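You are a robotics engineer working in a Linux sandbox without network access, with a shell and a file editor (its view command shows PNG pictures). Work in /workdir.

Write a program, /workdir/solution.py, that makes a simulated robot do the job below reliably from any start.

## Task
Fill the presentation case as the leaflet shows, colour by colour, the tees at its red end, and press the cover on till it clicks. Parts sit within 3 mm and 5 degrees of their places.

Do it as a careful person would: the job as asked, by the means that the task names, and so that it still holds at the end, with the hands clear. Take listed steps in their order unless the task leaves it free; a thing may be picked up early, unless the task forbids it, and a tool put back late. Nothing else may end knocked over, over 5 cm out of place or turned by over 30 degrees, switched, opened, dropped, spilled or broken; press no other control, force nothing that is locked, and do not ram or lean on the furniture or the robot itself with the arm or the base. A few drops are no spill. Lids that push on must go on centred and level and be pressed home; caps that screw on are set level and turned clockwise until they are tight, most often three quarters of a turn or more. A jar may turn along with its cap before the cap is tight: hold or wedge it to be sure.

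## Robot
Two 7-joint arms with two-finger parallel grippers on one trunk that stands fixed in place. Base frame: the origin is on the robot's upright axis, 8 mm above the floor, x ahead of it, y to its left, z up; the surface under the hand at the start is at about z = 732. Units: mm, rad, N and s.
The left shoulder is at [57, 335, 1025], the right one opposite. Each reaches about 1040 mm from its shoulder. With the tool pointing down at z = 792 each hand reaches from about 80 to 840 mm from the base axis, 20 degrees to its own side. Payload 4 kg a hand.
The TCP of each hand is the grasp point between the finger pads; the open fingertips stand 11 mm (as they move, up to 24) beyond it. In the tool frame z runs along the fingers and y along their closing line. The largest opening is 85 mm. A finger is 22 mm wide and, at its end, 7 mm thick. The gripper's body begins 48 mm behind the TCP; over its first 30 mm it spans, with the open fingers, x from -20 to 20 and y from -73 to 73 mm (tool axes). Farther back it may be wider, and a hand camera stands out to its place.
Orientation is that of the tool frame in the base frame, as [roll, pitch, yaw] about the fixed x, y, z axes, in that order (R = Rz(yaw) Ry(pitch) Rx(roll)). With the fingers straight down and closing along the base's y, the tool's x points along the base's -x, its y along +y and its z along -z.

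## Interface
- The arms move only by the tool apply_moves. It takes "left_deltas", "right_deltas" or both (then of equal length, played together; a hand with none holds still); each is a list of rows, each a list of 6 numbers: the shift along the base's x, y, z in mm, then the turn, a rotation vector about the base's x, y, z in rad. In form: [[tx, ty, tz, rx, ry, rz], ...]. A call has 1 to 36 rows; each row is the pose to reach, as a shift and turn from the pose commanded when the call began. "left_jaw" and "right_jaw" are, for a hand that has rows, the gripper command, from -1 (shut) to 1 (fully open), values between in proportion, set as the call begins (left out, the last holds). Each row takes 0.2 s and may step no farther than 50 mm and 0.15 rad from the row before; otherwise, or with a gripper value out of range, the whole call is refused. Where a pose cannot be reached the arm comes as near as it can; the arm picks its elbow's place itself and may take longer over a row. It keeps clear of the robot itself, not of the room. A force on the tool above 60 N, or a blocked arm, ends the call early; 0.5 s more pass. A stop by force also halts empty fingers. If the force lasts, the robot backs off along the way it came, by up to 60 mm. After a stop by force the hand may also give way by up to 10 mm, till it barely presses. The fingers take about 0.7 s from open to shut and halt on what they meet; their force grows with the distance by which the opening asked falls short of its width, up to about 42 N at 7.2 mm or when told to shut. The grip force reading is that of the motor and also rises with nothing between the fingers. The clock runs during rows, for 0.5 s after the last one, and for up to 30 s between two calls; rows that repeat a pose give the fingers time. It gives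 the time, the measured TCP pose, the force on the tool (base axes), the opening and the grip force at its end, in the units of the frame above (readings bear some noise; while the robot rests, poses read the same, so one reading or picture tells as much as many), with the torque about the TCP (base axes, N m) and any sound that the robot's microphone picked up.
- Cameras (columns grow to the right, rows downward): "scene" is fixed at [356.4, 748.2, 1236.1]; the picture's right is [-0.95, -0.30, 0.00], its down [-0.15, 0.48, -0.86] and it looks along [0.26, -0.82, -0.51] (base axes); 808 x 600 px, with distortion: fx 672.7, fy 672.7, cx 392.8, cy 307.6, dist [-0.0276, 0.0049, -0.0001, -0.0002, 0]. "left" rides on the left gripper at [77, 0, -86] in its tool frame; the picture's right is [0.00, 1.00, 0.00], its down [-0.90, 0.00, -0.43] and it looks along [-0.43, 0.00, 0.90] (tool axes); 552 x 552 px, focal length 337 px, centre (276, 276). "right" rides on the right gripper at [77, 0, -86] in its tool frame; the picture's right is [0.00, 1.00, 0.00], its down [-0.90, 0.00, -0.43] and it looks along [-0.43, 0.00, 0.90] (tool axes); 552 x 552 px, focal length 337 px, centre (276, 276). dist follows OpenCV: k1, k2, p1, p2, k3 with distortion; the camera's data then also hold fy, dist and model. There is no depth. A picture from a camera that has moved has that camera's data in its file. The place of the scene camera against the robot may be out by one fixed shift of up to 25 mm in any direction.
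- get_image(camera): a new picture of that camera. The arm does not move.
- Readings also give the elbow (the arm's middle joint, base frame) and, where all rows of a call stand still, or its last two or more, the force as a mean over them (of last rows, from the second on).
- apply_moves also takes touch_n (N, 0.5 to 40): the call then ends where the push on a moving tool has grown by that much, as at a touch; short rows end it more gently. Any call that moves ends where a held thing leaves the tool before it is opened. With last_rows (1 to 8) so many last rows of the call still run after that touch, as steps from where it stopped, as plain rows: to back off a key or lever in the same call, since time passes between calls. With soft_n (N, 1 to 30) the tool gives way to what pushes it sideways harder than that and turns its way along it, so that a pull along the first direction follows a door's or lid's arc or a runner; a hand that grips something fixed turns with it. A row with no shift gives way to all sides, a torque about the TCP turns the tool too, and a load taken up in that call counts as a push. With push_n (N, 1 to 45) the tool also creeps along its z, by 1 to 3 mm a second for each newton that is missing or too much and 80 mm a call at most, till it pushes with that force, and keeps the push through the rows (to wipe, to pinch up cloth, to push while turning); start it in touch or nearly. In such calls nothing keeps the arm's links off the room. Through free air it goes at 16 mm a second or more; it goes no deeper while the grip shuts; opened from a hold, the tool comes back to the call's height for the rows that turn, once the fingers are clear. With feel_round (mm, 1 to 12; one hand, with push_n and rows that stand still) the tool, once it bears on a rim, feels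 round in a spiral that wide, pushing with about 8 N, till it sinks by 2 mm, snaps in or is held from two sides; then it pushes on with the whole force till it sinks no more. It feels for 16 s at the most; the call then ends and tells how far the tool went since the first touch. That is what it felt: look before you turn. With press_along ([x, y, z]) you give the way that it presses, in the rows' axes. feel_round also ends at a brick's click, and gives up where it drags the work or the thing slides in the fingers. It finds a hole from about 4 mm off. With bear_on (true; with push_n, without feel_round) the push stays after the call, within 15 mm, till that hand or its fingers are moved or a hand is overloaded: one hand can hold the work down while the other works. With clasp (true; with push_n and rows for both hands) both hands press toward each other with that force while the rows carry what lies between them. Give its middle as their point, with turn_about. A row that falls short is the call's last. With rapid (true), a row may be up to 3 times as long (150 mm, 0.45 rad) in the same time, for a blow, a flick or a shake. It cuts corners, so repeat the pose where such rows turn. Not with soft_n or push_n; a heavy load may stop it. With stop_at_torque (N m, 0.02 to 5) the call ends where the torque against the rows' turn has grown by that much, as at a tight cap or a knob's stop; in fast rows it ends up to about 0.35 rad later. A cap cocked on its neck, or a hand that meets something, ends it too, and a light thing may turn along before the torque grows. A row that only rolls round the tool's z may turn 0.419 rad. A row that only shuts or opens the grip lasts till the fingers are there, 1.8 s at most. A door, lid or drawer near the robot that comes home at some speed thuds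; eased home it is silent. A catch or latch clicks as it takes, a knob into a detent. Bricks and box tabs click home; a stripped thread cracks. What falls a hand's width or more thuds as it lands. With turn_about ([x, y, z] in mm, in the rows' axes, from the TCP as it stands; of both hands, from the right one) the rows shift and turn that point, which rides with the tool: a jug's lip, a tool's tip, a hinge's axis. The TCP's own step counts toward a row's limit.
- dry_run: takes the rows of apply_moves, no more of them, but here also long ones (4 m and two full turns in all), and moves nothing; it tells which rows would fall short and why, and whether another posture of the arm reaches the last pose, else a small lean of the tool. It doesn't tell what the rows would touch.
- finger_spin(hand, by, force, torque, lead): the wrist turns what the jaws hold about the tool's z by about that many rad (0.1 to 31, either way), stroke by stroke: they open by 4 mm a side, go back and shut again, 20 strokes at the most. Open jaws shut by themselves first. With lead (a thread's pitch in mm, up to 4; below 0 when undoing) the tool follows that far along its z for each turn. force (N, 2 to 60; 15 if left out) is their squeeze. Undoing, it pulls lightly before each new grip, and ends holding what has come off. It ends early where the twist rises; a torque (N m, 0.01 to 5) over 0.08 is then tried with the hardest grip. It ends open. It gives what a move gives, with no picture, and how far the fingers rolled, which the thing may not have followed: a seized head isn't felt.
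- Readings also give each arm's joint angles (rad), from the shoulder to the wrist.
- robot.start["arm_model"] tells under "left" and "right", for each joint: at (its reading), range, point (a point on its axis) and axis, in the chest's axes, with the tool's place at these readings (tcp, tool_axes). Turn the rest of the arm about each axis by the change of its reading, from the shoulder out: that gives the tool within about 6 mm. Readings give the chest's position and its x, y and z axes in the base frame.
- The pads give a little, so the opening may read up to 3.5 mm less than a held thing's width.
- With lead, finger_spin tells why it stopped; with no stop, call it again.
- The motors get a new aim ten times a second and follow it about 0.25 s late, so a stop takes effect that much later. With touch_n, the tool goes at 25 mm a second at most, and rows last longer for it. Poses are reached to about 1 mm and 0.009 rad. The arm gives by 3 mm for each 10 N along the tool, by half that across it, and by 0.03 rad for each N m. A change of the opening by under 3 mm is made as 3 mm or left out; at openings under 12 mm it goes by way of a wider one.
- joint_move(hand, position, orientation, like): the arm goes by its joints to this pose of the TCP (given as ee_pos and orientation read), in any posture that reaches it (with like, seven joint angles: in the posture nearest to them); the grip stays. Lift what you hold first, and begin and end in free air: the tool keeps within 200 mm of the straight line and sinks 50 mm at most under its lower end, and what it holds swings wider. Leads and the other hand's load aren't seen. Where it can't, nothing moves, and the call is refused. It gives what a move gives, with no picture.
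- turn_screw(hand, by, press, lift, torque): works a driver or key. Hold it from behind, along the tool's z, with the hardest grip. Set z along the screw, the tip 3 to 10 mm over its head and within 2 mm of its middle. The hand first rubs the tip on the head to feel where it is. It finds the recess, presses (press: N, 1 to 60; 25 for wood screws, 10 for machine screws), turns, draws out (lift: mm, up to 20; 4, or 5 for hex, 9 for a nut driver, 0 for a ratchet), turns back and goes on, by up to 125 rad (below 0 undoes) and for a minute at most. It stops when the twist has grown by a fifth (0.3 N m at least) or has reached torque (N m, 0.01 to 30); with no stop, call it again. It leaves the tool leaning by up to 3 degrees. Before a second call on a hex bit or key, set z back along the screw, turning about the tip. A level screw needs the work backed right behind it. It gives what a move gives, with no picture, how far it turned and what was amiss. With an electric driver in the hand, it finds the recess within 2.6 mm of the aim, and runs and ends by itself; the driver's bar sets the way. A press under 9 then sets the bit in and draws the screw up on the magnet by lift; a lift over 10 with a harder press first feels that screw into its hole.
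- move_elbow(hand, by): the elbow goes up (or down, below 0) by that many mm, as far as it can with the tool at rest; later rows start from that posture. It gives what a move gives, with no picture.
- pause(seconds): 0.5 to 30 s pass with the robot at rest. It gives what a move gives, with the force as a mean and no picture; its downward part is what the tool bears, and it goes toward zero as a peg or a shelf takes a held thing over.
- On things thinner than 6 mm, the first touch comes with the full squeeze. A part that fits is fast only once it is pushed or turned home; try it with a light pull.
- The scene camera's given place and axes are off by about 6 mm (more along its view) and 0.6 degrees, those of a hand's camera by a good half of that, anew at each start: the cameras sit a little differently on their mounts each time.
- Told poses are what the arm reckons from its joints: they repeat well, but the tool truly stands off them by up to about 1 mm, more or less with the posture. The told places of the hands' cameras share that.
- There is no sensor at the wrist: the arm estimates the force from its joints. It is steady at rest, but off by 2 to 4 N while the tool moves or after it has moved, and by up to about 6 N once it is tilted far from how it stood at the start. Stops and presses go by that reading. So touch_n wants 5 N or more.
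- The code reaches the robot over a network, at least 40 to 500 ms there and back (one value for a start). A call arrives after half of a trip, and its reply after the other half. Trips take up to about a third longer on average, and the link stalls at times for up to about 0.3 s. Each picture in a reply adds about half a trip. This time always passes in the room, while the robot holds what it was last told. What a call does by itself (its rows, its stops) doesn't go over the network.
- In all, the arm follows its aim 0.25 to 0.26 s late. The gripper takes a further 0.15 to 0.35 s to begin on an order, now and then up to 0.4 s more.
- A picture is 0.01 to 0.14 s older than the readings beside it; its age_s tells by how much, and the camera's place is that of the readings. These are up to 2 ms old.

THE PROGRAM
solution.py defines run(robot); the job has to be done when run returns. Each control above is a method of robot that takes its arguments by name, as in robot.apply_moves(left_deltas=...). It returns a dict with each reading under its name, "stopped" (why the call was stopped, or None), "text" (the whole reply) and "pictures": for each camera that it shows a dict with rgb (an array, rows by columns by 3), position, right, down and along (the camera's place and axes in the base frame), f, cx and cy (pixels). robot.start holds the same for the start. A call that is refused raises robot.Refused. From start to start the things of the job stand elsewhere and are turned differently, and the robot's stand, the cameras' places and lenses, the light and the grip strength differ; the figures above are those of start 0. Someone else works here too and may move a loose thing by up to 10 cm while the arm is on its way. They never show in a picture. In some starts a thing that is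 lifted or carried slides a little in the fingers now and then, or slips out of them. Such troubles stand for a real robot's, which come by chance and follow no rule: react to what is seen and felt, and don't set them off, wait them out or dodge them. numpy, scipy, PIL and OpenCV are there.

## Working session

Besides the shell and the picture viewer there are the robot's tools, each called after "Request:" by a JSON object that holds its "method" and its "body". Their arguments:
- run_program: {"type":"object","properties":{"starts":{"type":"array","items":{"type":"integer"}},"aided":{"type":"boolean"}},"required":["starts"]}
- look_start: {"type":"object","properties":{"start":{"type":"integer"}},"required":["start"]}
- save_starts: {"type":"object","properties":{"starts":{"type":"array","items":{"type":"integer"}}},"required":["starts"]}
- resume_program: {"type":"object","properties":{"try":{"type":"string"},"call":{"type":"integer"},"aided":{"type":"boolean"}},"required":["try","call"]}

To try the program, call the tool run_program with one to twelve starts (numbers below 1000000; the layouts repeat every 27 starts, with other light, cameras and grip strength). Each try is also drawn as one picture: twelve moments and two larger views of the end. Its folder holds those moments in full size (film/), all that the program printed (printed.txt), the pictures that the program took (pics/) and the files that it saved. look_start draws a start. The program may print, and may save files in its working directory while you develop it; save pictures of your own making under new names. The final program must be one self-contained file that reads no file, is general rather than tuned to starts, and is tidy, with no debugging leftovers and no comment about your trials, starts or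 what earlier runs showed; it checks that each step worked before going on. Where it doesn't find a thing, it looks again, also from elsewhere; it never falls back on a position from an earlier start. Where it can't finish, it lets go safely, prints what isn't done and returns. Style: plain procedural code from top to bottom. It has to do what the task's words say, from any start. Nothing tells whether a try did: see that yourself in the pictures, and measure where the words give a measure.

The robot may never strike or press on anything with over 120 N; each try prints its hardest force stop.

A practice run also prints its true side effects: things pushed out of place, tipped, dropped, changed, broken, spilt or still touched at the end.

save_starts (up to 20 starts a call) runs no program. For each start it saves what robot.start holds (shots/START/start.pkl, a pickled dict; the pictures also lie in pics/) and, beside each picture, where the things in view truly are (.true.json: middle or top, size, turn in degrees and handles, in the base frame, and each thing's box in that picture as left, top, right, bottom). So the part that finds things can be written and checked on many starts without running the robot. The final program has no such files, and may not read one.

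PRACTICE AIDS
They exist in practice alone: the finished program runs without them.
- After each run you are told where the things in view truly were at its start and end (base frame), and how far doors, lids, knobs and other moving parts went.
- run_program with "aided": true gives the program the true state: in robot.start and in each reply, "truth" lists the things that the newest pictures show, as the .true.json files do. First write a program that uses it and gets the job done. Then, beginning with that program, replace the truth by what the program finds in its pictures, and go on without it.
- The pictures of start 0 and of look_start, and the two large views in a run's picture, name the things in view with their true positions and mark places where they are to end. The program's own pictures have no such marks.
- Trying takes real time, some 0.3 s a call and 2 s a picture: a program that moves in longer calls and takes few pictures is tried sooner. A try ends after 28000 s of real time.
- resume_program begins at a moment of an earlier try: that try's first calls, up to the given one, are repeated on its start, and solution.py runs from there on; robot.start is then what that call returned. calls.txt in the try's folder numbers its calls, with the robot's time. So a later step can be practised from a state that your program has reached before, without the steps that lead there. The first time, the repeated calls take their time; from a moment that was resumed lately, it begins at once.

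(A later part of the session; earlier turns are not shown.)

```bash
cd /workdir && cat src/f_move.py src/g_find.py
```

```text
# ------------------------------------------------------------------ getting about

def clearance(pose, points, *ignored):
    return float(distance_to(all_but(*ignored), carry(pose, points)).min())


def load_points(hand):
    if hand not in W["held"]:
        return np.zeros((0, 3))
    corners = np.concatenate(pieces_of(*W["held"][hand]))
    return ((corners[:, None] + corners[None]) / 2).reshape(-1, 3)


def check_load():
    for hand in list(W["held"]):
        if opening(hand) < 1.0 or "left the tool" in (W["reading"].get("stopped") or ""):
            name, _ = W["held"].pop(hand)
            W["lost"][name] = np.r_[tcp(hand)[:2, 3], W["table"]]
            raise RuntimeError("the %s has left the fingers" % name)


def safe_route(hand, goal, width):
    """The lowest route on which the hand and its load keep clear of the table and all known things."""
    points = np.r_[gripper_points(max(width, opening(hand)))[::3], load_points(hand)]

    def room(pose):
        return min(clearance(pose, points), carry(pose, points)[:, 2].min() - W["table"] - 25)

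    wanted = min(18.0, room(tcp(hand)) - 2, room(goal) - 2)
    lowest = max(tcp(hand)[2, 3], goal[2, 3])
    if norm((goal - tcp(hand))[:2, 3]) > 120 or abs(spin_to(hand, goal)) > 1.0:
        hang = max(pose[2, 3] - carry(pose, points)[:, 2].min() for pose in (tcp(hand), goal))
        lowest = max(lowest, W["table"] + (85 if hand in W["held"] else 105) + hang)
    tried = []
    for rise, pull in ((0, 0), (35, 0), (0, 70), (70, 70), (120, 140)):
        poses = route(hand, goal, lowest + rise, pull)
        tried.append((min(room(pose) for pose in poses[::2]), poses))
        if tried[-1][0] >= wanted:
            break
    return max(tried, key=lambda entry: entry[0])[1]


def unwind(hand, goal):
    """Takes the arm, well above the table, to an easy posture over the goal."""
    height = W["table"] + 260
    line(hand, within_reach(hand, shifted(tcp(hand), UP * max(height - tcp(hand)[2, 3], 0.0))))
    above = within_reach(hand, shifted(goal, UP * max(height - goal[2, 3], 0.0)), 20.0)
    angles = posture(hand, above)
    try:
        command("joint_move", hand=hand, position=above[:3, 3].tolist(),
                orientation=Rotation.from_matrix(above[:3, :3]).as_euler("xyz").tolist(),
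                **({} if angles is None else {"like": angles.tolist()}))
    except W["robot"].Refused as refusal:
        print("No joint move for the", hand, "arm:", refusal)


def travel(hand, goal, width=None, alone=True):
    """Takes a hand through the air to a pose; with alone, the other hand makes way first."""
    if alone:
        park(OTHER[hand])
    W["parked"].discard(hand)
    for attempt in range(3):
        if attempt:
            unwind(hand, goal if attempt == 1 else rest_pose(hand))
        play(hand, paced(safe_route(hand, goal, width or 0.0), 26 if hand in W["held"] else 46), width)
        check_load()
        if is_at(hand, goal):
            return
    raise RuntimeError("the %s hand can't get to %s" % (hand, np.round(goal[:3, 3])))


def rest_pose(hand):
    return frame([400, 500 * SIDE[hand], W["table"] + 270], tool_axes(0.9 * SIDE[hand]))


def park(hand):
    if hand not in W["parked"]:
        upright = frame(rest_pose(hand)[:3, 3], tool_axes(yaw_and_lean(tcp(hand)[:3, :3])[0]))
        travel(hand, rest_pose(hand) if posture(hand, upright) is None else upright, alone=False)
        W["parked"].add(hand)


def pose_cost(hand, pose, points, ignored, lift):
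    """How awkward a pose is that the hand comes down to from lift above; infinite where it won't do."""
    spare = np.array([spare_reach(hand, shifted(pose, UP * rise)) for rise in (0, lift / 2, lift)])
    if np.any(spare < [9, 5, -2]):
        return np.inf
    angles = posture(hand, pose)
    if angles is None or posture(hand, within_reach(hand, shifted(pose, UP * lift))) is None:
        return np.inf
    room = min(clearance(shifted(pose, UP * rise), points, *ignored) for rise in (0, 8))
    if room < 0.3:
        return np.inf
    strain = np.maximum([abs(angles[6]) - 2.5, abs(angles[5]) - 1.7, 0.3 - abs(angles[5]), (9 - spare[2]) / 10], 0).sum()
    return 6 / (min(room, 12) + 0.5) - 0.48 + 2 * strain + 0.05 * abs(angles[6] - joints(hand)[6])


def easiest(hand, options, points, ignored=(), lift=0.0):
    """The best of the (cost, pose) options, with its whole cost; the pose is None if none will do."""
    best = (np.inf, None)
    for cost, pose in sorted(options, key=lambda option: option[0]):
        if cost >= best[0]:
            break
        cost += pose_cost(hand, pose, points, ignored, lift)
        if cost < best[0]:
            best = (cost, pose)
    return best


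def look_at(hand, point, distance, yaw=None, lean=0.0, aside=0.0):
    """A view of a point from about that distance, yaw and lean, as near to them as the arm allows."""
    yaw = yaw_and_lean(tcp(hand)[:3, :3])[0] if yaw is None else yaw
    options = []
    for spin, tip, back in itertools.product((0, -0.3, 0.3, -0.7, 0.7, -1.4, 1.4), (0, -0.2, 0.2), (0, 40, 100)):
        offset = frame([0.55 * (distance + back) - 33, aside, -distance - back])
        pose = frame(point, tool_axes(yaw + spin, lean + tip))
        outward = np.cross(heading(bearing(pose[:3, 3] - W["arms"][hand]["shoulder"])), UP)
        for stretch in np.arange(0, 0.8, 0.08):
            leant = frame(point, turn(outward * stretch) @ pose[:3, :3]) @ offset
            if spare_reach(hand, leant) > 12:
                options.append((abs(spin) / 2 + 2 * abs(tip) + back / 50 + 3 * stretch, leant))
                break
    width = None if hand in W["held"] else 85.0
    points = np.r_[gripper_points(85.0)[::3], load_points(hand)]
    pose = easiest(hand, options, np.r_[points, points + [0, 0, 20]])[1]
    if pose is None:
        raise RuntimeError("the %s hand can't look at %s" % (hand, np.round(point)))
    travel(hand, pose, width)
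    return take_view(hand)


# ------------------------------------------------------------------ finding things

AREA = np.array([[150.0, -620.0], [990.0, 600.0]])

# Where the left hand goes to look over its half of the table: a first round and a second one.
SURVEYS = (((400, 230), (550, 330), (690, 230)), ((540, 40), (740, 380)))

# How the large things show from above: colour, length, width and height of the patch.
OBLONGS = {"insert": ("green", 214, 110, 22), "case": ("wood", 245, 141, 15), "cover": ("wood", 56, 16, 85),
           "block": ("wood", 225, 48, 18), "rest": ("wood", 193, 115, 12), "leaflet": ("white", 410, 40, 0)}
LEAST_SHARE = {"insert": 0.72, "case": 0.6, "cover": 0.55, "block": 0.6}


def survey(hand, spots):
    """Pictures of the hand's half of the table from high up."""
    views = []
    for x, y in spots:
        spot = [x, y * SIDE[hand], W["table"] + 290]
        options = [(abs(yaw), within_reach(hand, frame(spot, tool_axes(yaw * SIDE[hand])), 15.0))
                   for yaw in (0.1, 0.3, 0.6, 0.9)]
        travel(hand, easiest(hand, options, np.zeros((1, 3)))[1], None if hand in W["held"] else 85.0)
        views.append(take_view(hand))
    return views


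def grid_at(z, cell, area=AREA):
    x, y = np.meshgrid(*(np.arange(low, high, cell) for low, high in area.T), indexing="ij")
    return np.dstack([x, y, np.full_like(x, z)])


def plan_view(views, colour, grid):
    """A colour as the views show it on a level grid: 1 where it is, -1 where it isn't, 0 where unseen."""
    total, weights = 0.0, 1e-6
    for view in views:
        pixels = np.clip(project(view, grid), -5, 5000)
        weight = unhidden(view, grid) * unit(eye(view)[:3, 3] - grid)[..., 2] ** 12
        total += weight * (2 * sample(colour_mask(view, colour).astype(np.float32), pixels) - 1)
        weights += weight
    return (total / weights).astype(np.float32)


def oblongs(views, name, count):
    """The likeliest poses on the table of a large thing, by its patch of colour."""
    colour, length, width, height = OBLONGS[name]
    cell = float(np.clip(width / 10, 2.0, 5.0))
    grid = grid_at(W["table"] + height * W["scale"], cell)
    plan = plan_view(views, colour, grid)
    if name == "leaflet":
        # Its print counts neither for it nor against it.
        plan = np.maximum(plan, -(plan_view(views, "table", grid) + 1) / 2)
    half, border = np.array([length, width]) * W["scale"] / 2, 4 * cell
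    span = int((norm(half) + 2 * border) / cell) + 1
    offsets = np.dstack(np.mgrid[-span:span + 1, -span:span + 1]) * cell
    yaws = -np.arange(36) * np.pi / 36
    scores = []
    for yaw in yaws:
        local = offsets @ turn(UP * yaw)[:2, :2]
        beyond = (np.abs(local) - half).max(axis=2)
        inside, around = beyond < 0, (beyond > cell) & (beyond < border)
        if name == "leaflet":
            # Its paper goes on behind the foot; the free ends tell it from a wall.
            ends = (np.abs(np.abs(local[..., 0]) - half[0] - 2 * border) < border / 2) & (np.abs(local[..., 1]) < half[1])
            around = (around & (local[..., 1] < -half[1])) + 4 * ends
        kernel = (inside / inside.sum() - around / around.sum()) / 2
        scores.append(cv2.filter2D(plan, -1, kernel.astype(np.float32), borderType=cv2.BORDER_CONSTANT))
    grid[..., 2] = W["table"]
    taken = all_but(name, *HEADS, *BALLS, "rest", "leaflet") if name in ("block", "rest") else []
    best = np.max(scores, axis=0) * (distance_to(taken, grid + UP * 8) > 5)
    best_yaw = yaws[np.argmax(scores, axis=0)]
    poses = []
    while len(poses) < count and best.max() > 0.4:
        place = np.unravel_index(np.argmax(best), best.shape)
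        poses.append(level(grid[place], best_yaw[place]))
        best[np.linalg.norm(grid - grid[place], axis=2) < length / 2] = 0
    return poses


def map_table(views):
    """Notes for each cell of the table how far it is from the table's edge."""
    bare = grown(plan_view(views, "table", grid_at(W["table"], 5.0)) > 0, -2)
    borders = cv2.findContours(bare, cv2.RETR_EXTERNAL, cv2.CHAIN_APPROX_SIMPLE)[0]
    large = [border for border in borders if cv2.contourArea(border) > 0.1 * max(map(cv2.contourArea, borders))]
    top = cv2.fillConvexPoly(np.zeros_like(bare), cv2.convexHull(np.concatenate(large)), 1)
    W["to edge"] = 5.0 * cv2.distanceTransform(np.pad(top, 1), cv2.DIST_L2, 5)[1:-1, 1:-1]


def free_spots(near, room):
    """A few spots of bare table with that much room around them, those near a point first."""
    grid = grid_at(W["table"], 5.0)
    free = np.minimum(W["to edge"] - 20, distance_to(W["at"], grid + UP * 5))
    merit = np.minimum(free, room) - 0.15 * np.linalg.norm(grid[..., :2] - near, axis=2)
    spots = []
    for _ in range(6):
        spots.append(grid[np.unravel_index(np.argmax(merit), merit.shape)])
        merit[np.linalg.norm(grid - spots[-1], axis=2) < 70] = -np.inf
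    return spots


def best_fit(fits, least):
    pose, share = max(fits, key=lambda entry: entry[1], default=(None, 0.0))
    return pose if share >= least else None


def half_turned(pose):
    return nudged(pose, [0, 0, 0, 0, 0, np.pi])


def shown(view, name, pose):
    """The share of a thing that a view would show."""
    corners = np.concatenate(pieces_of(name, pose))
    points = ((corners[:, None] + corners[None]) / 2).reshape(-1, 3)
    return np.mean(unhidden(view, points) & in_sight(eye(view), points, name))


def fullest_view(views, name, pose):
    """The view that shows most of a thing, and among equals the one most nearly above it."""
    return max(views, key=lambda view: shown(view, name, pose) + 0.5 * unit(eye(view)[:3, 3] - pose[:3, 3])[2])


def fit_large(view, name, guess):
    """Fits the insert, case, cover or block, first by its bulk and then by its finer outlines."""
    flat, loose = level(guess[:3, 3], bearing(guess[:3, 0])), 12.0
    if is_calibrated(view["hand"]) or name != "insert":
        flat[2, 3] = min(resting_heights(name), key=lambda height: abs(height - guess[2, 3]))
        loose = 0.7 * (name == "insert") if is_calibrated(view["hand"]) else 3.0
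    rough = fit([view], name, flat, [15, 15, loose, 0, 0, 0.2], (18, 9, 4), BULKS[name])[0]
    fits = [fit([view], name, start, [6, 6, loose, 0, 0, 0.1], (8, 5, 3, 2)) for start in (flat, rough)]
    if name in ("insert", "cover") and max(share for _, share in fits) < LEAST_SHARE[name]:
        askew = [10, 10, 15, 0.15, 0.15, 0.15]
        for start in (guess, fit([view], name, rough, askew, (18, 9, 4), BULKS[name])[0]):
            pose, share = fit([view], name, start, askew, (14, 9, 5, 3, 2))
            fits.append((pose, share - 0.08))
    pose, share = max(fits, key=lambda entry: entry[1])
    return pose, share * looks_right(view, name, pose)


def resting_heights(name):
    """The heights of a large thing that lies level: on the table and, for insert and cover, in the case."""
    rises = {"insert": (THICK, THICK + FLOOR), "cover": (0, FLOOR)}.get(name, (0,))
    return [W["table"] + rise * W["scale"] for rise in rises]


def looks_right(view, name, pose):
    """Checks the colours that tell a thing's ends apart, or tell it from other things, as far as they show."""
    def colours(points, image):
        points = carry(sized(pose), points)
        return sample(image, project(view, points))[unhidden(view, points) & in_sight(eye(view), points, name)]

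    if name == "case":
        red, plain = (colours(np.linspace([x, -55, RIM], [x, 55, RIM], 20), view["rgb"]) for x in (111.5, -111.5))
        return min(len(red), len(plain)) < 3 or np.median(unit(red)[:, 1]) < np.median(unit(plain)[:, 1])
    if name == "insert":
        green = colours(np.mean(INSERT_MARKS[-4:], axis=1), colour_mask(view, "green"))
        return 3 * green.sum() <= len(green)
    corner = np.array([24, 4, 90.8] if name == "cover" else [105, 17, BLOCK_TOP])
    wood = colours(np.linspace(corner, corner * [-1, -1, 1], 20), colour_mask(view, "wood"))
    return 2 * wood.sum() > len(wood)


def find_large(views, name):
    fits = []
    for place in oblongs(views, name, 5 if name == "cover" else 2):
        guesses = [place, half_turned(place)] if name in ("insert", "case") else [place]
        guesses = [shifted(guess, UP * (height - W["table"])) for guess in guesses for height in resting_heights(name)]
        view = fullest_view(views, name, guesses[-1])
        if shown(view, name, guesses[-1]) > 0.4:
            fits += [fit_large(view, name, guess) for guess in guesses]
        if best_fit(fits, LEAST_SHARE[name] + 0.15) is not None:
            break
    return best_fit(fits, LEAST_SHARE[name])


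def resting_places(view, pixel, lift):
    """Where a thing seen at a pixel may be, if its middle lies that far above what it rests on."""
    places = []
    hollows = [("insert", BALL_RISE - BALL), ("rest", 6.6)] if lift == BALL else [("rest", 10)]
    for name, top in hollows + [("cover", 73), ("insert", 0), ("block", BLOCK_TOP)]:
        if name in W["at"]:
            height = W["at"][name][2, 3] + top * W["scale"]
            place = at_height(view, pixel, height + lift * W["scale"])
            if distance_to([name], [*place[:2], height]) < 5:
                places.append(place)
    place = at_height(view, pixel, W["table"] + lift * W["scale"])
    on_table = sample(W["to edge"], [(place[1::-1] - AREA[0, ::-1]) / 5])[0] > 5
    return places + [place] * bool(on_table and distance_to(all_but("leaflet", "rest", *HEADS, *BALLS), place) > -4)


def ball_colour(view, centre):
    """The colour that fills a ball's disc in the picture, or None."""
    disc = (silhouette(view, [centre + GLOBE * 0.6]) > 0) & (blind_spots(view, "ball") == 0)
    if disc.sum() < 30:
        return None
    pixels = view["rgb"][disc]
    middle = np.median(pixels, axis=0)
    hsv = cv2.cvtColor(middle[None, None] / 255, cv2.COLOR_RGB2HSV)[0, 0]
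    table = W["table colour"][view["hand"]]
    if np.mean(np.linalg.norm(unit(pixels) - unit(middle), axis=1) < 0.2) < 0.6 or middle[0] < 1.1 * table[0]:
        return None
    return next((colour for colour in ("yellow", "orange", "pink") if has_hue(hsv, colour)),
                "white" if hsv[1] < 0.3 else None)


def find_balls(views):
    """The colour and pose of each ball, found as round edges of a ball's size."""
    cell = 2.0
    grid = grid_at(W["table"] + 28 * W["scale"], cell)
    x, y = np.mgrid[-14:15, -14:15] * cell
    band = (np.abs(np.hypot(x, y) - BALL * W["scale"] * 1.03) < 2.2) / np.maximum(x * x + y * y, 1)
    kernels = [(band * form / np.count_nonzero(band)).astype(np.float32) for form in (x * x - y * y, 2 * x * y)]
    fits = []
    for view in views:
        plan = sample(view["rgb"], np.clip(project(view, grid), -5, 5000))
        along, across = np.gradient(plan, axis=(0, 1))
        weight = unhidden(view, grid) / (np.sum(along ** 2 + across ** 2, axis=2) + 60)
        forms = (np.sum(along ** 2 - across ** 2, axis=2), np.sum(2 * along * across, axis=2))
        score = sum(cv2.filter2D(form * weight, -1, kernel) for form, kernel in zip(forms, kernels))
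        while score.max() > 0.42:
            centre = grid[np.unravel_index(np.argmax(score), score.shape)]
            score[np.abs(grid - centre).max(axis=2) < BALL] = 0
            for rank, place in enumerate(resting_places(view, project(view, centre), BALL)):
                pose, share = fit([view], "ball", frame(place), [8, 8, 0.5, 0, 0, 0], (4, 3, 2))
                colour = ball_colour(view, pose[:3, 3])
                if colour and share > 0.7:
                    fits.append((share - 0.15 * rank + unit(eye(view)[:3, 3] - centre)[2], colour, pose))
    balls = []
    for _, colour, pose in sorted(fits, key=lambda entry: -entry[0]):
        if all(norm((pose - other)[:3, 3]) > 1.5 * BALL for _, other in balls):
            balls.append((colour, pose))
    return balls


def lying(origin, yaw):
    """The pose of a tee on its side, with its head toward yaw."""
    return frame(origin, turn(UP * yaw) @ turn([0, np.pi / 2, 0]))


def holes_for(name):
    """Where a tee or the repairer may be standing: in the block or in the insert."""
    holes = [seat(name)] if is_seated("insert") else []
    if "block" in W["at"]:
        holes += [W["at"]["block"] @ frame(np.array([x, 0, BLOCK_TOP]) * W["scale"])
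                  for x in np.linspace(-BLOCK_END_HOLE, BLOCK_END_HOLE, 5 if name in TEES else 2)]
    return holes


def is_upright(pose):
    return pose[2, 2] > 0.7


def is_askew(pose):
    return pose[2, 2] < np.cos(0.035)


def in_plain_view(view, name, pose):
    """Tells whether a tee or the repairer at that pose would be clear of other things and mostly in view."""
    axis = carry(sized(pose), np.outer(np.linspace(3 if is_upright(pose) else -15, HEADS[name] - 2, 10), UP))
    return (np.mean(unhidden(view, axis) & in_sight(eye(view), axis, name)) > 0.65
            and distance_to(all_but(name, "leaflet", "rest"), axis).min() > 0)


def repairer_top_share(view, pose):
    """How much of the standing repairer's grey top shows at a pose; its sides only mirror what is around it."""
    strips = carry(sized(pose), [np.linspace([x, -8, 34], [x, 8, 34], 9) for x in range(-11, 12)])
    colours = sample(view["rgb"], project(view, strips))
    top = colours[8:15]
    brighter = np.minimum(*((top - beside).max(axis=2) for beside in (colours[:7], colours[16:])))
    shows = (brighter > 0.18 * top.max(axis=2)) & (top.min(axis=2) > 0.68 * top.max(axis=2))
    return np.mean(shows & unhidden(view, strips[8:15]), axis=1).max()


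def own_patch(view, name, shape, pose):
    """How well a tee or the repairer at a pose matches a patch of its own colour, and the mask of that patch."""
    inside = silhouette(view, [carry(sized(pose), piece) for piece in shape])
    near = grown(inside, int(np.sqrt(inside.sum()) / 3) + 2) > blind_spots(view, name)
    patch = np.zeros_like(inside)
    inside, pixels, coloured = inside[near] > 0, view["rgb"][near], colour_mask(view, MODELS[name][0][0])[near]
    if inside.sum() < 30 or inside.all() or coloured[inside].mean() < 0.2 or not in_plain_view(view, name, pose):
        return 0.0, patch
    contrast = np.linalg.norm(unit(pixels) - unit(np.median(pixels[inside], axis=0)), axis=1)
    alike = contrast < 0.6 * np.percentile(contrast[~inside], [[60], [30]])
    if is_upright(pose):
        return max(alike[0, inside].mean(), coloured[inside].mean()), patch
    overlap = np.sum(inside & alike, axis=1) / np.sum(inside | alike, axis=1)
    patch[near] = alike[np.argmax(overlap)]
    return overlap.max() * min(coloured[inside].mean() / 0.6, 1), patch


def fit_pin(view, name, guess):
    """Fits a tee or the repairer from the guess itself, from its hue's outline and from its own colour's outline."""
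    hue, shape = MODELS[name][0]
    upright = is_upright(guess)
    if upright and name == "repairer":
        return guess, repairer_top_share(view, guess)
    shape = shape[2 * upright:]
    freedom = [3, 3, 0, 0.01, 0.01, 0] if upright else [0, 5, 5, 0.2, 0, 0]
    best = (guess, 0.0)
    for colour in (None, hue, "own"):
        if colour == "own" and (upright or best[1] < 0.25):
            break
        rough = fit([view], name, best[0], freedom, (8, 4), [(colour, shape)])[0] if colour else guess
        pose, share = fit([view], name, rough, freedom, (3, 2), [("edge", shape)])
        match, patch = own_patch(view, name, shape, pose)
        if share * match > best[1]:
            best, view["masks"]["own"] = (pose, share * match), patch
    return best


def patches(view, mask, least, most):
    """The pixels of each patch of a mask that covers so many square mm of the table and is seen from above."""
    count, labels, stats, middles = cv2.connectedComponentsWithStats(grown(grown(mask > blind_spots(view), 1), -1))
    ways = eye(view)[:3, 3] - at_height(view, middles, W["table"])
    areas = stats[:, cv2.CC_STAT_AREA] * (ways @ eye(view)[:3, 2] / view["f"]) ** 2
    return [np.argwhere(labels == label)[:, ::-1] for label in range(1, count)
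            if least < areas[label] < most and unit(ways[label])[2] > 0.65]


def lying_guesses(view, pixels, name):
    """Both ways round in which a tee or the repairer may lie to make that patch."""
    guesses = []
    for place in resting_places(view, pixels.mean(axis=0), 6.0 if name in TEES else 3.5):
        yaw = bearing(np.linalg.svd(at_height(view, pixels, place[2]) - place, full_matrices=False)[2][0])
        guesses += [lying(place - heading(to) * (HEADS[name] / 2 - 4), to) for to in (yaw, yaw + np.pi)]
    return guesses


def find_lying(views, name):
    return [fit_pin(view, name, guess) for view in views
            for pixels in patches(view, colour_mask(view, MODELS[name][0][0]), 50 if name in TEES else 250, 1300)
            for guess in lying_guesses(view, pixels, name)]


def find_tee(views, name):
    standing = [fit_pin(view, name, hole) for view in views for hole in holes_for(name)
                if np.any(silhouette(view, pieces_of(name, hole)) & colour_mask(view, name.split()[0]))]
    return best_fit(standing + find_lying(views, name), 0.53)


def find_repairer(views):
    holes = [hole for hole in holes_for("repairer") if distance_to(set(TEES) & set(W["at"]), hole[:3, 3]) > 5]
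    standing = best_fit([fit_pin(fullest_view(views, "repairer", hole), "repairer", hole) for hole in holes], 0.5)
    return best_fit(find_lying(views, "repairer"), 0.5) if standing is None else standing


def calibrate(hand):
    """Finds how the hand's camera sits on its mount, and the insert's pose and size, from seven views."""
    spin = W["arms"][hand]["sense"][6] * np.sign(joints(hand)[6])
    yaw = yaw_and_lean(tcp(hand)[:3, :3])[0]
    matches = []
    for distance, turned, lean, aside in ((170, 0, 0, -70), (130, 0, 0, 80), (80, 0.7, 0.35, 0), (110, 1.4, -0.4, 0),
                                          (110, 1.5, 0, 65), (110, 2.3, 0, -65), (70, 2.3, 0.2, 0)):
        view = look_at(hand, carry(W["at"]["insert"], [15, 0, 0]), distance, yaw + spin * turned, lean, aside)
        pose, share = fit_large(view, "insert", W["at"]["insert"])
        pose = pose if share > 0.8 else find_large([view], "insert")
        if pose is None or (matches and has_moved(pose, W["at"]["insert"], 20)):
            raise RuntimeError("the insert is not where it was")
        move_to("insert", pose if is_askew(pose) else level(pose[:3, 3], bearing(pose[:3, 0])))
        pose = sized(fit([view], "insert", pose, [8, 8, 8, 0.05, 0.05, 0.05], (4, 3, 2))[0])
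        matches += match_outlines([view], "insert", MODELS["insert"], lambda _: pose, 2)[0]
    solve_mount(hand, matches)


def has_moved(pose, before, distance):
    return np.linalg.norm(carry(pose, INSERT) - carry(before, INSERT), axis=1).max() > distance


def solve_mount(hand, matches):
    """Solves for the mount, the insert's pose, the scale and the arm's small error in each view."""
    first = not is_calibrated(OTHER[hand])
    tilt = 0.05 * is_askew(W["at"]["insert"])
    spread = np.array([3] * 3 + [0.008] * 3 + [20, 20, 20, tilt, tilt, 0.1, 0.05 * first] + [0.25] * 3 * len(matches))

    def residuals(x):
        W["mount"][hand], change, growth, wobbles = np.split(x * spread, [6, 12, 13])
        pose = sized(nudged(W["at"]["insert"], change), W["scale"] + growth[0])
        errors = [misfit([match], lambda _: shifted(pose, wobble)) for match, wobble in zip(matches, wobbles.reshape(-1, 3))]
        return np.r_[0.4 * softened(np.concatenate(errors), 1.0), x]

    x = least_squares(residuals, np.zeros(len(spread))).x
    if np.std(residuals(x)[:-len(x)]) > 0.25 or np.abs(x[13:]).max() > 8:
        W["mount"][hand] = np.zeros(6)
        raise RuntimeError("the views of the insert don't agree")
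    move_to("insert", nudged(W["at"]["insert"], (x * spread)[6:12]))
    if first:
        W["scale"] += x[12] * spread[12]
        W["table"] = W["at"]["insert"][2, 3] - THICK * W["scale"]
```

```bash
cd /workdir && cat src/h_track.py src/j_main.py src/dev.py src/x5.py src/x6.py src/x7.py
```

```text
# ------------------------------------------------------------------ keeping track

# The balls' colours, pocket by pocket, and the leaflet's order of work; within a step, the tightest place comes early.
BALLS = ["%s ball %d" % (colour, number + 1)
         for number, colour in enumerate(("white", "yellow", "white", "orange", "pink", "orange"))]
ORDER = ["insert", "repairer"] + [BALLS[k] for k in (1, 0, 2, 4, 3, 5)] + [TEES[k] for k in (0, 2, 1, 3)] + ["cover"]
THINGS = ["insert", "case", "cover", "block", "rest", "leaflet"] + BALLS + TEES + ["repairer"]


def seat(name):
    """Where a part belongs."""
    if name in ("insert", "cover"):
        return shifted(W["at"]["case"], UP * (FLOOR + THICK * (name == "insert")) * W["scale"])
    place = (*POCKETS[BALLS.index(name)], BALL_RISE) if name in BALLS else (*SOCKETS[name], 0.0)
    return W["at"]["insert"] @ frame(np.array(place) * W["scale"])


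def is_seated(name):
    if name == "cover":
        return "snap" in W["heard"]
    if name not in W["at"] or "case" not in W["at"] or "insert" not in W["at"]:
        return False
    gap = inverse(seat(name)) @ W["at"][name]
    square = name in BALLS or (gap[2, 2] > 0.996 and (name != "insert" or gap[0, 0] > 0.99))
    return square and norm(gap[:2, 3]) < 4.0 and abs(gap[2, 3]) < 2.5


def holder(name):
    return next((hand for hand, load in W["held"].items() if load[0] == name), None)


def move_to(name, pose):
    """Notes a thing's new pose; what stands in the block goes with it, as do case and parts with a seated insert."""
    if name == "insert":
        along = [other for other in ORDER[1:-1] if is_seated(other)] + ["case"] * bool(is_seated(name))
    else:
        along = [other for other in HEADS if name == "block" and name in W["at"] and other in W["at"]
                 and distance_to([name], W["at"][other][:3, 3]) < 3 and is_upright(W["at"][other])]
    for other in along:
        W["at"][other] = pose @ inverse(W["at"][name]) @ W["at"][other]
    W["at"][name] = pose


def refit(view, name, guess):
    """A thing's pose if the view shows it near the guess, else None."""
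    if name in LEAST_SHARE:
        return best_fit([fit_large(view, name, guess)], LEAST_SHARE[name])
    if name in HEADS:
        return best_fit([fit_pin(view, name, guess)], 0.5)
    if name in BALLS:
        pose, share = fit([view], name, guess, [5, 5, 0, 0, 0, 0], (10, 5, 2))
        share = fit([view], name, pose, [1, 1, 1, 0, 0, 0], (2,))[1]
        return pose if share > 0.6 and ball_colour(view, pose[:3, 3]) == name.split()[0] else None
    return None


def find(views, name):
    if name in LEAST_SHARE:
        return find_large(views, name)
    if name in TEES:
        return find_tee(views, name)
    if name in BALLS:
        colour = name.split()[0]
        twins = [other for other in all_but(name) if other.startswith(colour + " ball")]
        return next((pose for seen, pose in find_balls(views)
                     if seen == colour and distance_to(twins, pose[:3, 3]) > 5), None)
    if name == "repairer":
        return find_repairer(views)
    to_origin = [0, -20, 0, 0, 0, np.pi / 2] if name == "leaflet" else np.zeros(6)
    return next((nudged(place, to_origin) for place in oblongs(views, name, 1)), None)


def spot(views, name):
    """Updates a thing's pose from the views; tells whether they show it."""
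    before = W["at"].get(name)
    pose = None if before is None else refit(fullest_view(views, name, before), name, before)
    pose = find(views, name) if pose is None else pose
    if pose is not None:
        move_to(name, pose)
    return pose is not None


def refresh(views, names):
    """Updates the poses of those things that should be well in view."""
    for name in (name for name in THINGS if name in names and name in W["at"]):
        in_view = max(shown(view, name, W["at"][name]) for view in views) > (0.95 if name == "rest" else 0.45)
        if in_view and name != "leaflet" and (name == "insert" or not (name in ORDER and is_seated(name))):
            spot(views, name)


def nearest_hand(point):
    """The hand whose shoulder is nearest to a point, an empty one if possible."""
    return min(HANDS, key=lambda hand: norm(point - W["arms"][hand]["shoulder"]) + 1000 * (hand in W["held"]))


def look_around(name, point):
    """Looks for a thing near a point from up to three sides, each time going on with the next side."""
    hand = next(iter(W["held"]), nearest_hand(point))
    for _ in range(3):
        yaw, distance = ((1.3, 230), (-1.8, 170), (-0.2, 200))[W["looks"] % 3]
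        W["looks"] += 1
        view = look_at(hand, point - 60 * heading(yaw * SIDE[hand]), distance, yaw * SIDE[hand])
        refresh([view], all_but(name))
        if spot([view], name):
            return True
    return False


def search(name):
    """Looks for a thing where it was last, and then all over the table from more and more places."""
    places = [W["lost"].pop(name)] if name in W["lost"] else []
    places += [W["at"][other][:3, 3] for other in [name] + ["block"] * (name in HEADS) if other in W["at"]]
    if any(look_around(name, place) for place in places):
        return
    for spots in SURVEYS:
        views = [view for hand in HANDS for view in survey(hand, spots)]
        refresh(views, all_but(name))
        if spot(views, name):
            return
    raise RuntimeError("the %s is nowhere to be seen" % name)


def inspect(name, distance):
    """Takes a close look at a thing, searching for it if it has gone."""
    for _ in range(2):
        if name in W["at"]:
            point = W["at"][name][:3, 3]
            view = look_at(nearest_hand(point + [0, 150 * (("right" in W["parked"]) - ("left" in W["parked"])), 0]),
                           point, distance)
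            if spot([view], name):
                return view
        search(name)
    raise RuntimeError("no clear view of the " + name)


def clear_hands():
    """Puts down whatever is still held and takes both hands away from the work."""
    for hand in sorted(HANDS, key=lambda hand: hand in W["parked"]):
        for step in (set_down, park):
            try:
                if step is park or hand in W["held"]:
                    step(hand)
            except (RuntimeError, W["robot"].Refused) as trouble:
                print("Could not clear the %s hand: %s" % (hand, trouble))


def run(robot):
    W.update({"robot": robot, "reading": robot.start, "arms": {}, "mount": {hand: np.zeros(6) for hand in HANDS},
              "scale": 0.96, "table": 740.0, "table colour": {}, "at": {}, "held": {}, "lost": {},
              "looks": 0, "missed": set(), "parked": set(), "heard": set()})
    for hand in HANDS:
        learn_arm(hand)
    try:
        fill_case()
        print("The case is filled and its cover has clicked home.")
    except (RuntimeError, robot.Refused) as trouble:
        print("Giving up:", trouble)
        print("Not in place:", ", ".join(name for name in ORDER if not is_seated(name)))
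    clear_hands()

# ---- development only
import pickle
LOG=[]
_command=command
import copy,os,sys
SNAP={}
def snap(): return copy.deepcopy({k:W[k] for k in W if k not in('robot','reading')})
def restore(robot,d,n):
    init(robot); W.update(pickle.load(open('/workdir/runs/%s/snap.pkl'%d,'rb'))[n])
def command(name,**a):
    SNAP[W.get('ncall',0)]=snap()
    r=_command(name,**a)
    W['ncall']=W.get('ncall',0)+1
    LOG.append((W['ncall'],name,a,{k:v for k,v in r.items() if k!='pictures'}))
    if name!='get_image':
        extra=[l for l in r['text'].split('\n') if not l.startswith(('stops so far','left_','right_','chest','t:','left joints','right joints'))]
        extra=[l.split('; the commanded')[0].replace('the force on the tool changed by as much as was asked','TOUCH') for l in extra]
        if extra: print('  [%d]'%W['ncall'],extra)
    return r
def dump(name,x): pickle.dump(x,open(name+'.pkl','wb'))
np.set_printoptions(precision=2,suppress=True,linewidth=200)
VIEWS=[]
_make_view=make_view
def make_view(hand,picture,width,tool):
    v=_make_view(hand,picture,width,tool)
    VIEWS.append(dict(hand=hand,picture=picture,width=width,tool=tool,held=dict(W['held']),call=W.get('ncall'),at={k:p.copy() for k,p in W['at'].items()},truth=LOG[-1][3].get('truth') if LOG else None)); v['n']=len(VIEWS)-1
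    return v
def dump_all():
    dump('snap',SNAP);dump('views',VIEWS);dump('log',LOG);dump('state',{k:W[k] for k in W if k not in('robot','views')})
def init(robot):
    W.update(robot=robot,reading=robot.start,arms={},mount={h:np.zeros(6) for h in HANDS},scale=0.96,table=740.,at={},held={},parked=set()); W['table colour']={};W['lost']={};W['heard']=set();W['missed']=set();W['looks']=0; [learn_arm(h) for h in HANDS]

_print=print
def print(*a):
    with open('notes.txt','a') as f: _print(*a,file=f)
if not os.getcwd().startswith('/workdir/runs'): print=_print

def note(*a): print('  %d'%W.get('ncall',0),*a)
_run=run
def run(robot):
    try: _run(robot)
    except Exception:
        import traceback; print(traceback.format_exc()); raise
    finally: note('END',W['reading']['t']); dump_all()
def run(robot):
    d,c,upto=open('/workdir/resume.txt').read().strip().split(',')
    restore(robot,d,int(c))
    try:
        for h in HANDS:
            try: check_load()
            except RuntimeError as e: print(e)
        for n in ORDER[:ORDER.index(upto)+1]:
            put_in(n)
            if n=='insert' and upto!='insert': [calibrate_with_retries(h) for h in HANDS]
        print('DONE')
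    except Exception:
        import traceback; print(traceback.format_exc())
    finally: note('END',W['reading']['t']); dump_all()
_run=run
_travel=travel
_put_in=put_in
CFG=eval(open('/workdir/drop.txt').read())
def travel(hand,goal,width=None,alone=True):
    if hand in W['held'] and W['held'][hand][0] in CFG['drop']:
        u=CFG['drop'].pop(W['held'][hand][0]); park(OTHER[hand]); W['parked'].discard(hand)
        rows=paced(safe_route(hand,goal,0.0),26); u=u if u is not None else (W['reading']['t']*7.13)%1
        play(hand,rows[:max(1,int(len(rows)*u))]); note('DROP',u,tcp(hand)[:3,3]); jaws(hand,opening(hand)+10); jaws(hand,0.0); check_load()
    return _travel(hand,goal,width,alone)
def put_in(name):
    _put_in(name)
    if name==CFG['last']: raise RuntimeError('TEST OVER')
def run(robot):
    try: _run(robot)
    except Exception:
        import traceback; print(traceback.format_exc()); raise
    finally: note('END',W['reading']['t']); dump_all()
```

```bash
cd /workdir && cat src/i_hold.py | head -330
```

```text
# ------------------------------------------------------------------ gripping

LEANS = (0, 0.1, -0.1, 0.2, -0.2, 0.3, -0.3, 0.42, -0.42, 0.55, -0.55)
HOVER = 60.0  # how far above a grip the hand stops to look
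CAMERA = frame([77, 0, -86])  # where a hand's camera sits in its tool frame
SPARE = 11.0  # how much wider than a thing the fingers open to take it

# Per thing: the point held, how far below it the fingertips go, and each way to close: yaw, width, cost.
HOLDS = {"insert": ((56, -8, 12), 9.5, ((np.pi / 2, 12, 0), (0, 28, 0.6))),
         "cover": ((0, 0, 83), 7.5, ((0, 14, 0), (np.pi / 2, 56, 0.6))),
         "repairer": ((0, 0, 26), 7.0, ((np.pi / 2, 7, 0), (0, 22, 1.5)))}
HOLDS.update({name: ((0, 0, HEADS[name] - 4), 8.0, ((0, 12, 0),)) for name in TEES})


def grip_pose(point, depth, width, yaw, lean):
    """The tool's pose with a point between the pads and the fingertips' lowest corner that deep under it."""
    axes = tool_axes(yaw, lean)
    beyond = (depth - 11 * abs(np.sin(lean))) / np.cos(lean)
    return frame(point + axes[:, 2] * (beyond - finger_reach(width)), axes)


def grips(name):
    """The ways to hold a standing thing, as (cost, the tool's pose in the thing's frame, width)."""
    scale = W["scale"]
    if name in BALLS:
        return [(0.0, grip_pose(np.zeros(3), 7.0, 2 * BALL * scale, 0.0, 0.0), 2 * BALL * scale)]
    point, depth, ways = HOLDS[name]
    return sorted(((cost + 3 * abs(lean), grip_pose(np.array(point) * scale, depth * scale, width * scale, yaw + flip, lean),
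                    width * scale)
                   for yaw, width, cost in ways for lean in LEANS for flip in (0, np.pi)[:1 + (name == "insert")]),
                  key=lambda grip: grip[0])


def stances(hand, name, pose):
    """(cost, pose) for each turn of a standing thing that makes no difference to it."""
    count = {"insert": 1, "cover": 2, "repairer": 2}.get(name, 36)
    poses = [nudged(pose, [0, 0, 0, 0, 0, 2 * np.pi * k / count]) for k in range(count)]
    outward = np.cross(heading(bearing(pose[:3, 3] - W["arms"][hand]["shoulder"])), UP)
    return [(2 * lean, frame(turned[:3, 3], turn(outward * lean) @ turned[:3, :3]))
            for turned in poses for lean in ((0, 0.1, 0.2, 0.32, 0.45, 0.6) if name in BALLS else (0,))]


def best_stance(hand, name, pose, grip, width):
    """The easiest tool pose, and its cost, for holding a thing in that grip at that pose."""
    options = [(cost, stance @ grip) for cost, stance in stances(hand, name, pose)]
    return easiest(hand, options, gripper_points(width), [name], HOVER)


def plan_pick(name, target):
    """The hand, tool pose and width that suit both a thing's place and the target; None if there are none."""
    best, plan = np.inf, None
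    for cost, grip, width in grips(name):
        for hand in HANDS:
            if cost < best and hand not in W["held"]:
                here, pose = best_stance(hand, name, W["at"][name], grip, width + SPARE)
                if cost + here < best:
                    there = best_stance(hand, name, target, grip, width + 6)[0]
                    if cost + here + there < best:
                        best, plan = cost + here + there, (hand, pose, width)
    return plan


def lower(hand, goal, touch=9.0, step=4.0):
    """Goes to a pose with care; tells whether it got there without touching anything."""
    arrived = line(hand, goal, step, touch_n=touch) and is_at(hand, goal)
    check_load()
    return arrived


def rise(hand, height, step=12.0):
    line(hand, within_reach(hand, shifted(tcp(hand), UP * height), 6.0), step)
    check_load()


def back_off(hand, distance):
    line(hand, tcp(hand) @ frame(-UP * distance), 12)
    check_load()


def way_up(name):
    """The direction from which the fingers come to a thing."""
    return W["at"][name][:3, 2] if name in LEAST_SHARE else UP


def hover_over(hand, name, pose, width):
    """Looks at a thing from above a grip on it; gives that grip as corrected by the look."""
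    before = W["at"][name]
    travel(hand, shifted(pose, way_up(name) * HOVER), 85.0)
    view = take_view(hand)
    refresh([view], [other for other in all_but(name) if distance_to([other], before[:3, 3]) < 70])
    if not spot([view], name):
        search(name)
        raise RuntimeError("the %s was not seen under the hand" % name)
    moved = W["at"][name] @ inverse(before) @ pose
    if norm((moved - pose)[:3, 3]) > 15 or angle_between(moved[:3, 0], pose[:3, 0]) > 0.15:
        refresh([view], all_but(name))
        raise RuntimeError("the %s is not where it was" % name)
    if clearance(moved, gripper_points(width + SPARE), name) < 0:
        raise RuntimeError("no room for the fingers at the " + name)
    return moved


def close_on(hand, name, width, pose):
    """Shuts the fingers on a thing at a pose; tells whether they hold something of the right width."""
    least = width - 5 if is_upright(pose) else np.clip(width - 5, 1.0, 8.0)
    if not least < jaws(hand, 0.0) < width + 3:
        jaws(hand, width + SPARE)
        return False
    W["held"][hand] = (name, inverse(tcp(hand)) @ pose)
    W["at"].pop(name, None)
    return True


def pick(name, plan):
    if plan is None:
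        W["missed"].add(name)
        look_around(name, W["at"][name][:3, 3])
        raise RuntimeError("no hand can get at the " + name)
    hand, pose, width = plan
    if not is_calibrated(hand):
        calibrate(hand)
        return None
    pose = hover_over(hand, name, pose, width)
    above = shifted(pose, way_up(name) * (34 if name in BALLS else 26))
    play(hand, between(tcp(hand), above, 12) + [above] * 2, width + SPARE)
    if is_upright(W["at"][name]):
        lower(hand, pose)
    else:
        lower(hand, shifted(pose, -UP * 5), 6.0, 2.0)
    gap = (inverse(pose) @ tcp(hand))[:3, 3]
    note("at grip", hand, gap, "lean", round(norm(yaw_and_lean(pose[:3, :3])[1]), 2))
    if not (is_at(hand, pose, 3.0) and close_on(hand, name, width, shifted(W["at"][name], pose[:3, 1] * gap[1]))):
        W["missed"] ^= {name}
        rise(hand, 40)
        look_around(name, W["at"][name][:3, 3])
        raise RuntimeError("the fingers missed the " + name)
    W["missed"].discard(name)
    rise(hand, 26, 5)
    return hand


def take_standing(name):
    """Takes a thing in a grip that suits its seat; where there is none, in any grip, to put it down elsewhere."""
    plan = plan_pick(name, seat(name))
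    if plan is None and name in W["missed"]:
        plan = plan_pick(name, W["at"][name])
    pick(name, plan)


def see_load(view):
    """Corrects how the held thing lies in the fingers; it may have slid along the pads."""
    hand = view["hand"]
    name, grip = W["held"][hand]
    if name == "repairer":
        return
    twist = [0, 0, 0] if name in BALLS else [0.01, 0.06, 0.01]
    # A tee is too slim to show its distance well, so that is kept unless the tee has clearly moved.
    for depth in (0, 5) if name in TEES else (5,):
        rough = fit([view], name, grip, [5, 0.7, depth, 0, 0, 0], (24, 12, 5), BULKS.get(name), held=True)[0]
        pose, share = max((fit([view], name, start, [5, 0.7, depth] + twist, (8, 5, 3, 2), held=True)
                           for start in (grip, rough)), key=lambda entry: entry[1])
        if share > 0.33 and abs(pose[0, 3] - grip[0, 3]) < 2:
            break
    note("load", round(share, 2), (pose - grip)[:3, 3], turn_of(pose[:3, :3] @ grip[:3, :3].T) * 1e3)
    if share > 0.5:
        W["held"][hand] = view["held"][hand] = (name, pose)


def tool_for(hand, pose):
    return pose @ inverse(W["held"][hand][1])


def load_pose(hand):
    return tcp(hand) @ W["held"][hand][1]


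def let_go(hand, spare):
    pose = load_pose(hand)
    name, _ = W["held"].pop(hand)
    W["at"][name] = frame(pose[:3, 3]) if name in BALLS else pose
    jaws(hand, opening(hand) + spare)
    rise(hand, HOVER, 9)


def set_down(hand):
    """Puts the held thing on a free spot of the table, turned as suits the arm."""
    name = W["held"][hand][0]
    load = load_points(hand)
    points = np.r_[gripper_points(opening(hand) + SPARE), load]
    options = []
    for rank, place in enumerate(free_spots([520, 150 * SIDE[hand]], 140 if name in LEAST_SHARE else 80)):
        for spin in np.arange(-6, 6) * np.pi / 6:
            axes = turn(UP * spin) @ tcp(hand)[:3, :3]
            pose = frame(place - np.r_[(axes @ load.mean(axis=0))[:2], (points @ axes[2]).min()], axes)
            options.append((0.3 * rank + 0.05 * abs(spin), pose))
    pose = easiest(hand, options, points, (), HOVER)[1]
    if pose is None:
        raise RuntimeError("no room to put down the " + name)
    travel(hand, shifted(pose, UP * 30))
    lower(hand, shifted(pose, -UP * 10), 6.0, 2.5)
    let_go(hand, SPARE)


# ------------------------------------------------------------------ tees and repairer on their side

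def pinches(name, anyhow):
    """Ways to pinch a lying thing: cost, where along it, the tool's bearing against it, width and sideways offset.

    The first leaves the head free for the other hand; the others only serve to get it out of a corner.
    """
    head = HEADS[name]
    thick = 12 if name in TEES else 22
    if not anyhow:
        return [(0, -14, 0, 5, 0) if name in TEES else (0, -1, 0, thick, 0)]
    ways = [(4 * abs(askew), head * share, askew, thick, 0) for share in (0.5, 0.8, 1.1) for askew in (0, 0.25, -0.25)]
    # End to end: a pad that is set too far aside to meet the point still meets the collar.
    for askew, aside in itertools.product(np.linspace(-0.4, 0.4, 9), np.linspace(-13.5, 13.5, 19)):
        off_middle = abs(aside) + abs(askew) * (head + SPIKE) / 2
        if off_middle < 15:
            ways.append((0.4 + (off_middle / 7) ** 2, (head - SPIKE) / 2, np.pi / 2 + askew, head + SPIKE, aside))
    return sorted(ways)


def pinch_pose(name, points, place, aside, axes, yaw, anyhow):
    """The tool's pose over a place along a lying thing, with the fingertips on what it lies on."""
    pose = W["at"][name]
    # Leaning fingers reach deepest at one corner, and must not lean on a tee's collar.
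    off_middle = (axes[:, 0] * np.clip(14 * axes[2, 0], -5, 5) * [1, 1, 0] if anyhow
                  else 9 * min(axes[:, 2] @ pose[:3, 2], 0) * pose[:3, 2])
    middle = carry(sized(pose), UP * place) + heading(yaw) * aside + off_middle
    lowest = (points @ axes[2]).min() + (5.6 if name in TEES else 3.1) * W["scale"]
    return frame(middle - axes[:, 2] * lowest / axes[2, 2], axes)


def plan_lying(name, anyhow):
    """The hand, tool pose and width for taking a lying thing, or None."""
    pose, scale = W["at"][name], W["scale"]
    spike, body = carry(sized(pose), [[UP * -13, UP * -6], [UP * -10, UP * HEADS[name]]])
    best, plan = np.inf, None
    for own_cost, place, askew, width, aside in pinches(name, anyhow):
        points = gripper_points(width * scale + SPARE)
        options = []
        for flip, lean, roll in itertools.product((0, np.pi), LEANS, (0, 0.08, -0.08, 0.16, -0.16) if width < 6 else (0,)):
            yaw = bearing(pose[:3, 2]) + askew + flip
            tool = pinch_pose(name, points, place, aside, turn(heading(yaw) * roll) @ tool_axes(yaw, lean), yaw, anyhow)
            if width > 6 or carry(inverse(tool), spike)[:, 2].min() < finger_reach(width) - 1.7:
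                hidden = not in_sight(shifted(tool, UP * HOVER) @ CAMERA, body, name).all()
                options.append((own_cost + 2 * abs(lean) + 6 * abs(roll) + 0.1 * flip * (not anyhow) + hidden, tool))
        for hand in HANDS:
            cost, tool = easiest(hand, [option for option in options if option[0] < best], points, [name], HOVER)
            if cost < best:
                best, plan = cost, (hand, tool, width * scale)
    return plan


def take_lying(name):
    """Pinches a lying thing at its pointed end; where that won't do or has failed, moves it to a free spot first."""
    anyhow = name in W["missed"]
    plan = plan_lying(name, anyhow)
    if plan is None:
        anyhow = not anyhow
        plan = plan_lying(name, anyhow)
    hand = pick(name, plan)
    if hand and anyhow:
        set_down(hand)


def hands_fit(giving, taking):
    """Tells whether two hands at these poses keep clear of each other, also while either backs off."""
    points = gripper_points(25.0)
    margin = 0.12 * np.linalg.norm(points, axis=1)
    for given, taken in ((0, 0), (0, 45), (0, 90), (20, 0), (50, 0), (90, 0)):
        seen = carry(frame(UP * given) @ inverse(giving) @ taking @ frame(-UP * taken), points)
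        if any(np.any(box_distance(piece, seen) < margin) for piece in gripper_shape(25.0)):
            return False
    return True


def plan_handover(giver, name):
    """The pose in which the giver offers the thing, and the other hand's grip (in the thing's frame) and width."""
    taker = OTHER[giver]
    holds = []
    for cost, grip, width in grips(name):
        cost += best_stance(taker, name, seat(name), grip, width + 6)[0]
        holds += [(cost + 0.3 * (hold[0, 0] < 0), hold, width) for hold in (grip, level((0, 0, 0), np.pi) @ grip)
                  if cost < np.inf and hands_fit(inverse(W["held"][giver][1]), hold)]
    points = gripper_points(40.0)[::3]

    def effort(hand, pose):
        if carry(pose, points)[:, 2].min() < W["table"] + 25:
            return np.inf
        return max(pose_cost(hand, pose @ frame(-UP * back), points, (), 0.0) for back in (0, 90))

    best, plan = np.inf, None
    for (rank, place), height, aside, tilt in itertools.product(
            enumerate(free_spots([500, 0], 110)), (75, 105, 140), (0, 0.4, -0.4), (0.785, 0.6, 0.97, 0.45)):
        cost = 0.15 * rank + height / 150 + abs(aside) / 2 + abs(tilt - 0.785)
        offered = level(place + UP * height, SIDE[taker] * np.pi / 2 + aside) @ frame(axes=turn([0, tilt, 0]))
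        if any(cost + extra < best for extra, _, _ in holds):
            cost += effort(giver, tool_for(giver, offered))
        for extra, hold, width in holds:
            total = cost + extra + effort(taker, offered @ hold) if cost + extra < best else np.inf
            if total < best:
                best, plan = total, (offered, hold, width)
    return plan


def hand_over(giver, name):
    """Passes a thing that is held at its pointed end to the other hand, which takes it by the head."""
    taker = OTHER[giver]
    plan = plan_handover(giver, name)
    if plan is None:
        set_down(giver)
        raise RuntimeError("no way to pass the %s to the %s hand" % (name, taker))
    offered, hold, width = plan
    travel(giver, tool_for(giver, offered))
    travel(taker, load_pose(giver) @ hold @ frame(-UP * 90), 45.0, alone=False)
    line(taker, load_pose(giver) @ hold @ frame(-UP * 35), 15)
    check_load()
    seen = load_pose(giver)
    if name in TEES:
        colour, shape = MODELS[name][0]
        pose, share = fit([take_view(taker)], name, seen, [2, 1, 2, 0.01, 0.1, 0], (14, 7, 4, 2), [(colour, shape[2:])])
        note("handover", offered[:3, 3], round(share, 2), (inverse(seen) @ pose)[:3, 3], turn_of((inverse(seen) @ pose)[:3, :3]))
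        seen = pose if share > 0.5 else seen
    line(taker, seen @ hold @ frame(-UP * 20), 6, width + SPARE)
    if lower(taker, seen @ hold, 8.0, 3.0) and close_on(taker, name, width, seen):
        del W["held"][giver]
```

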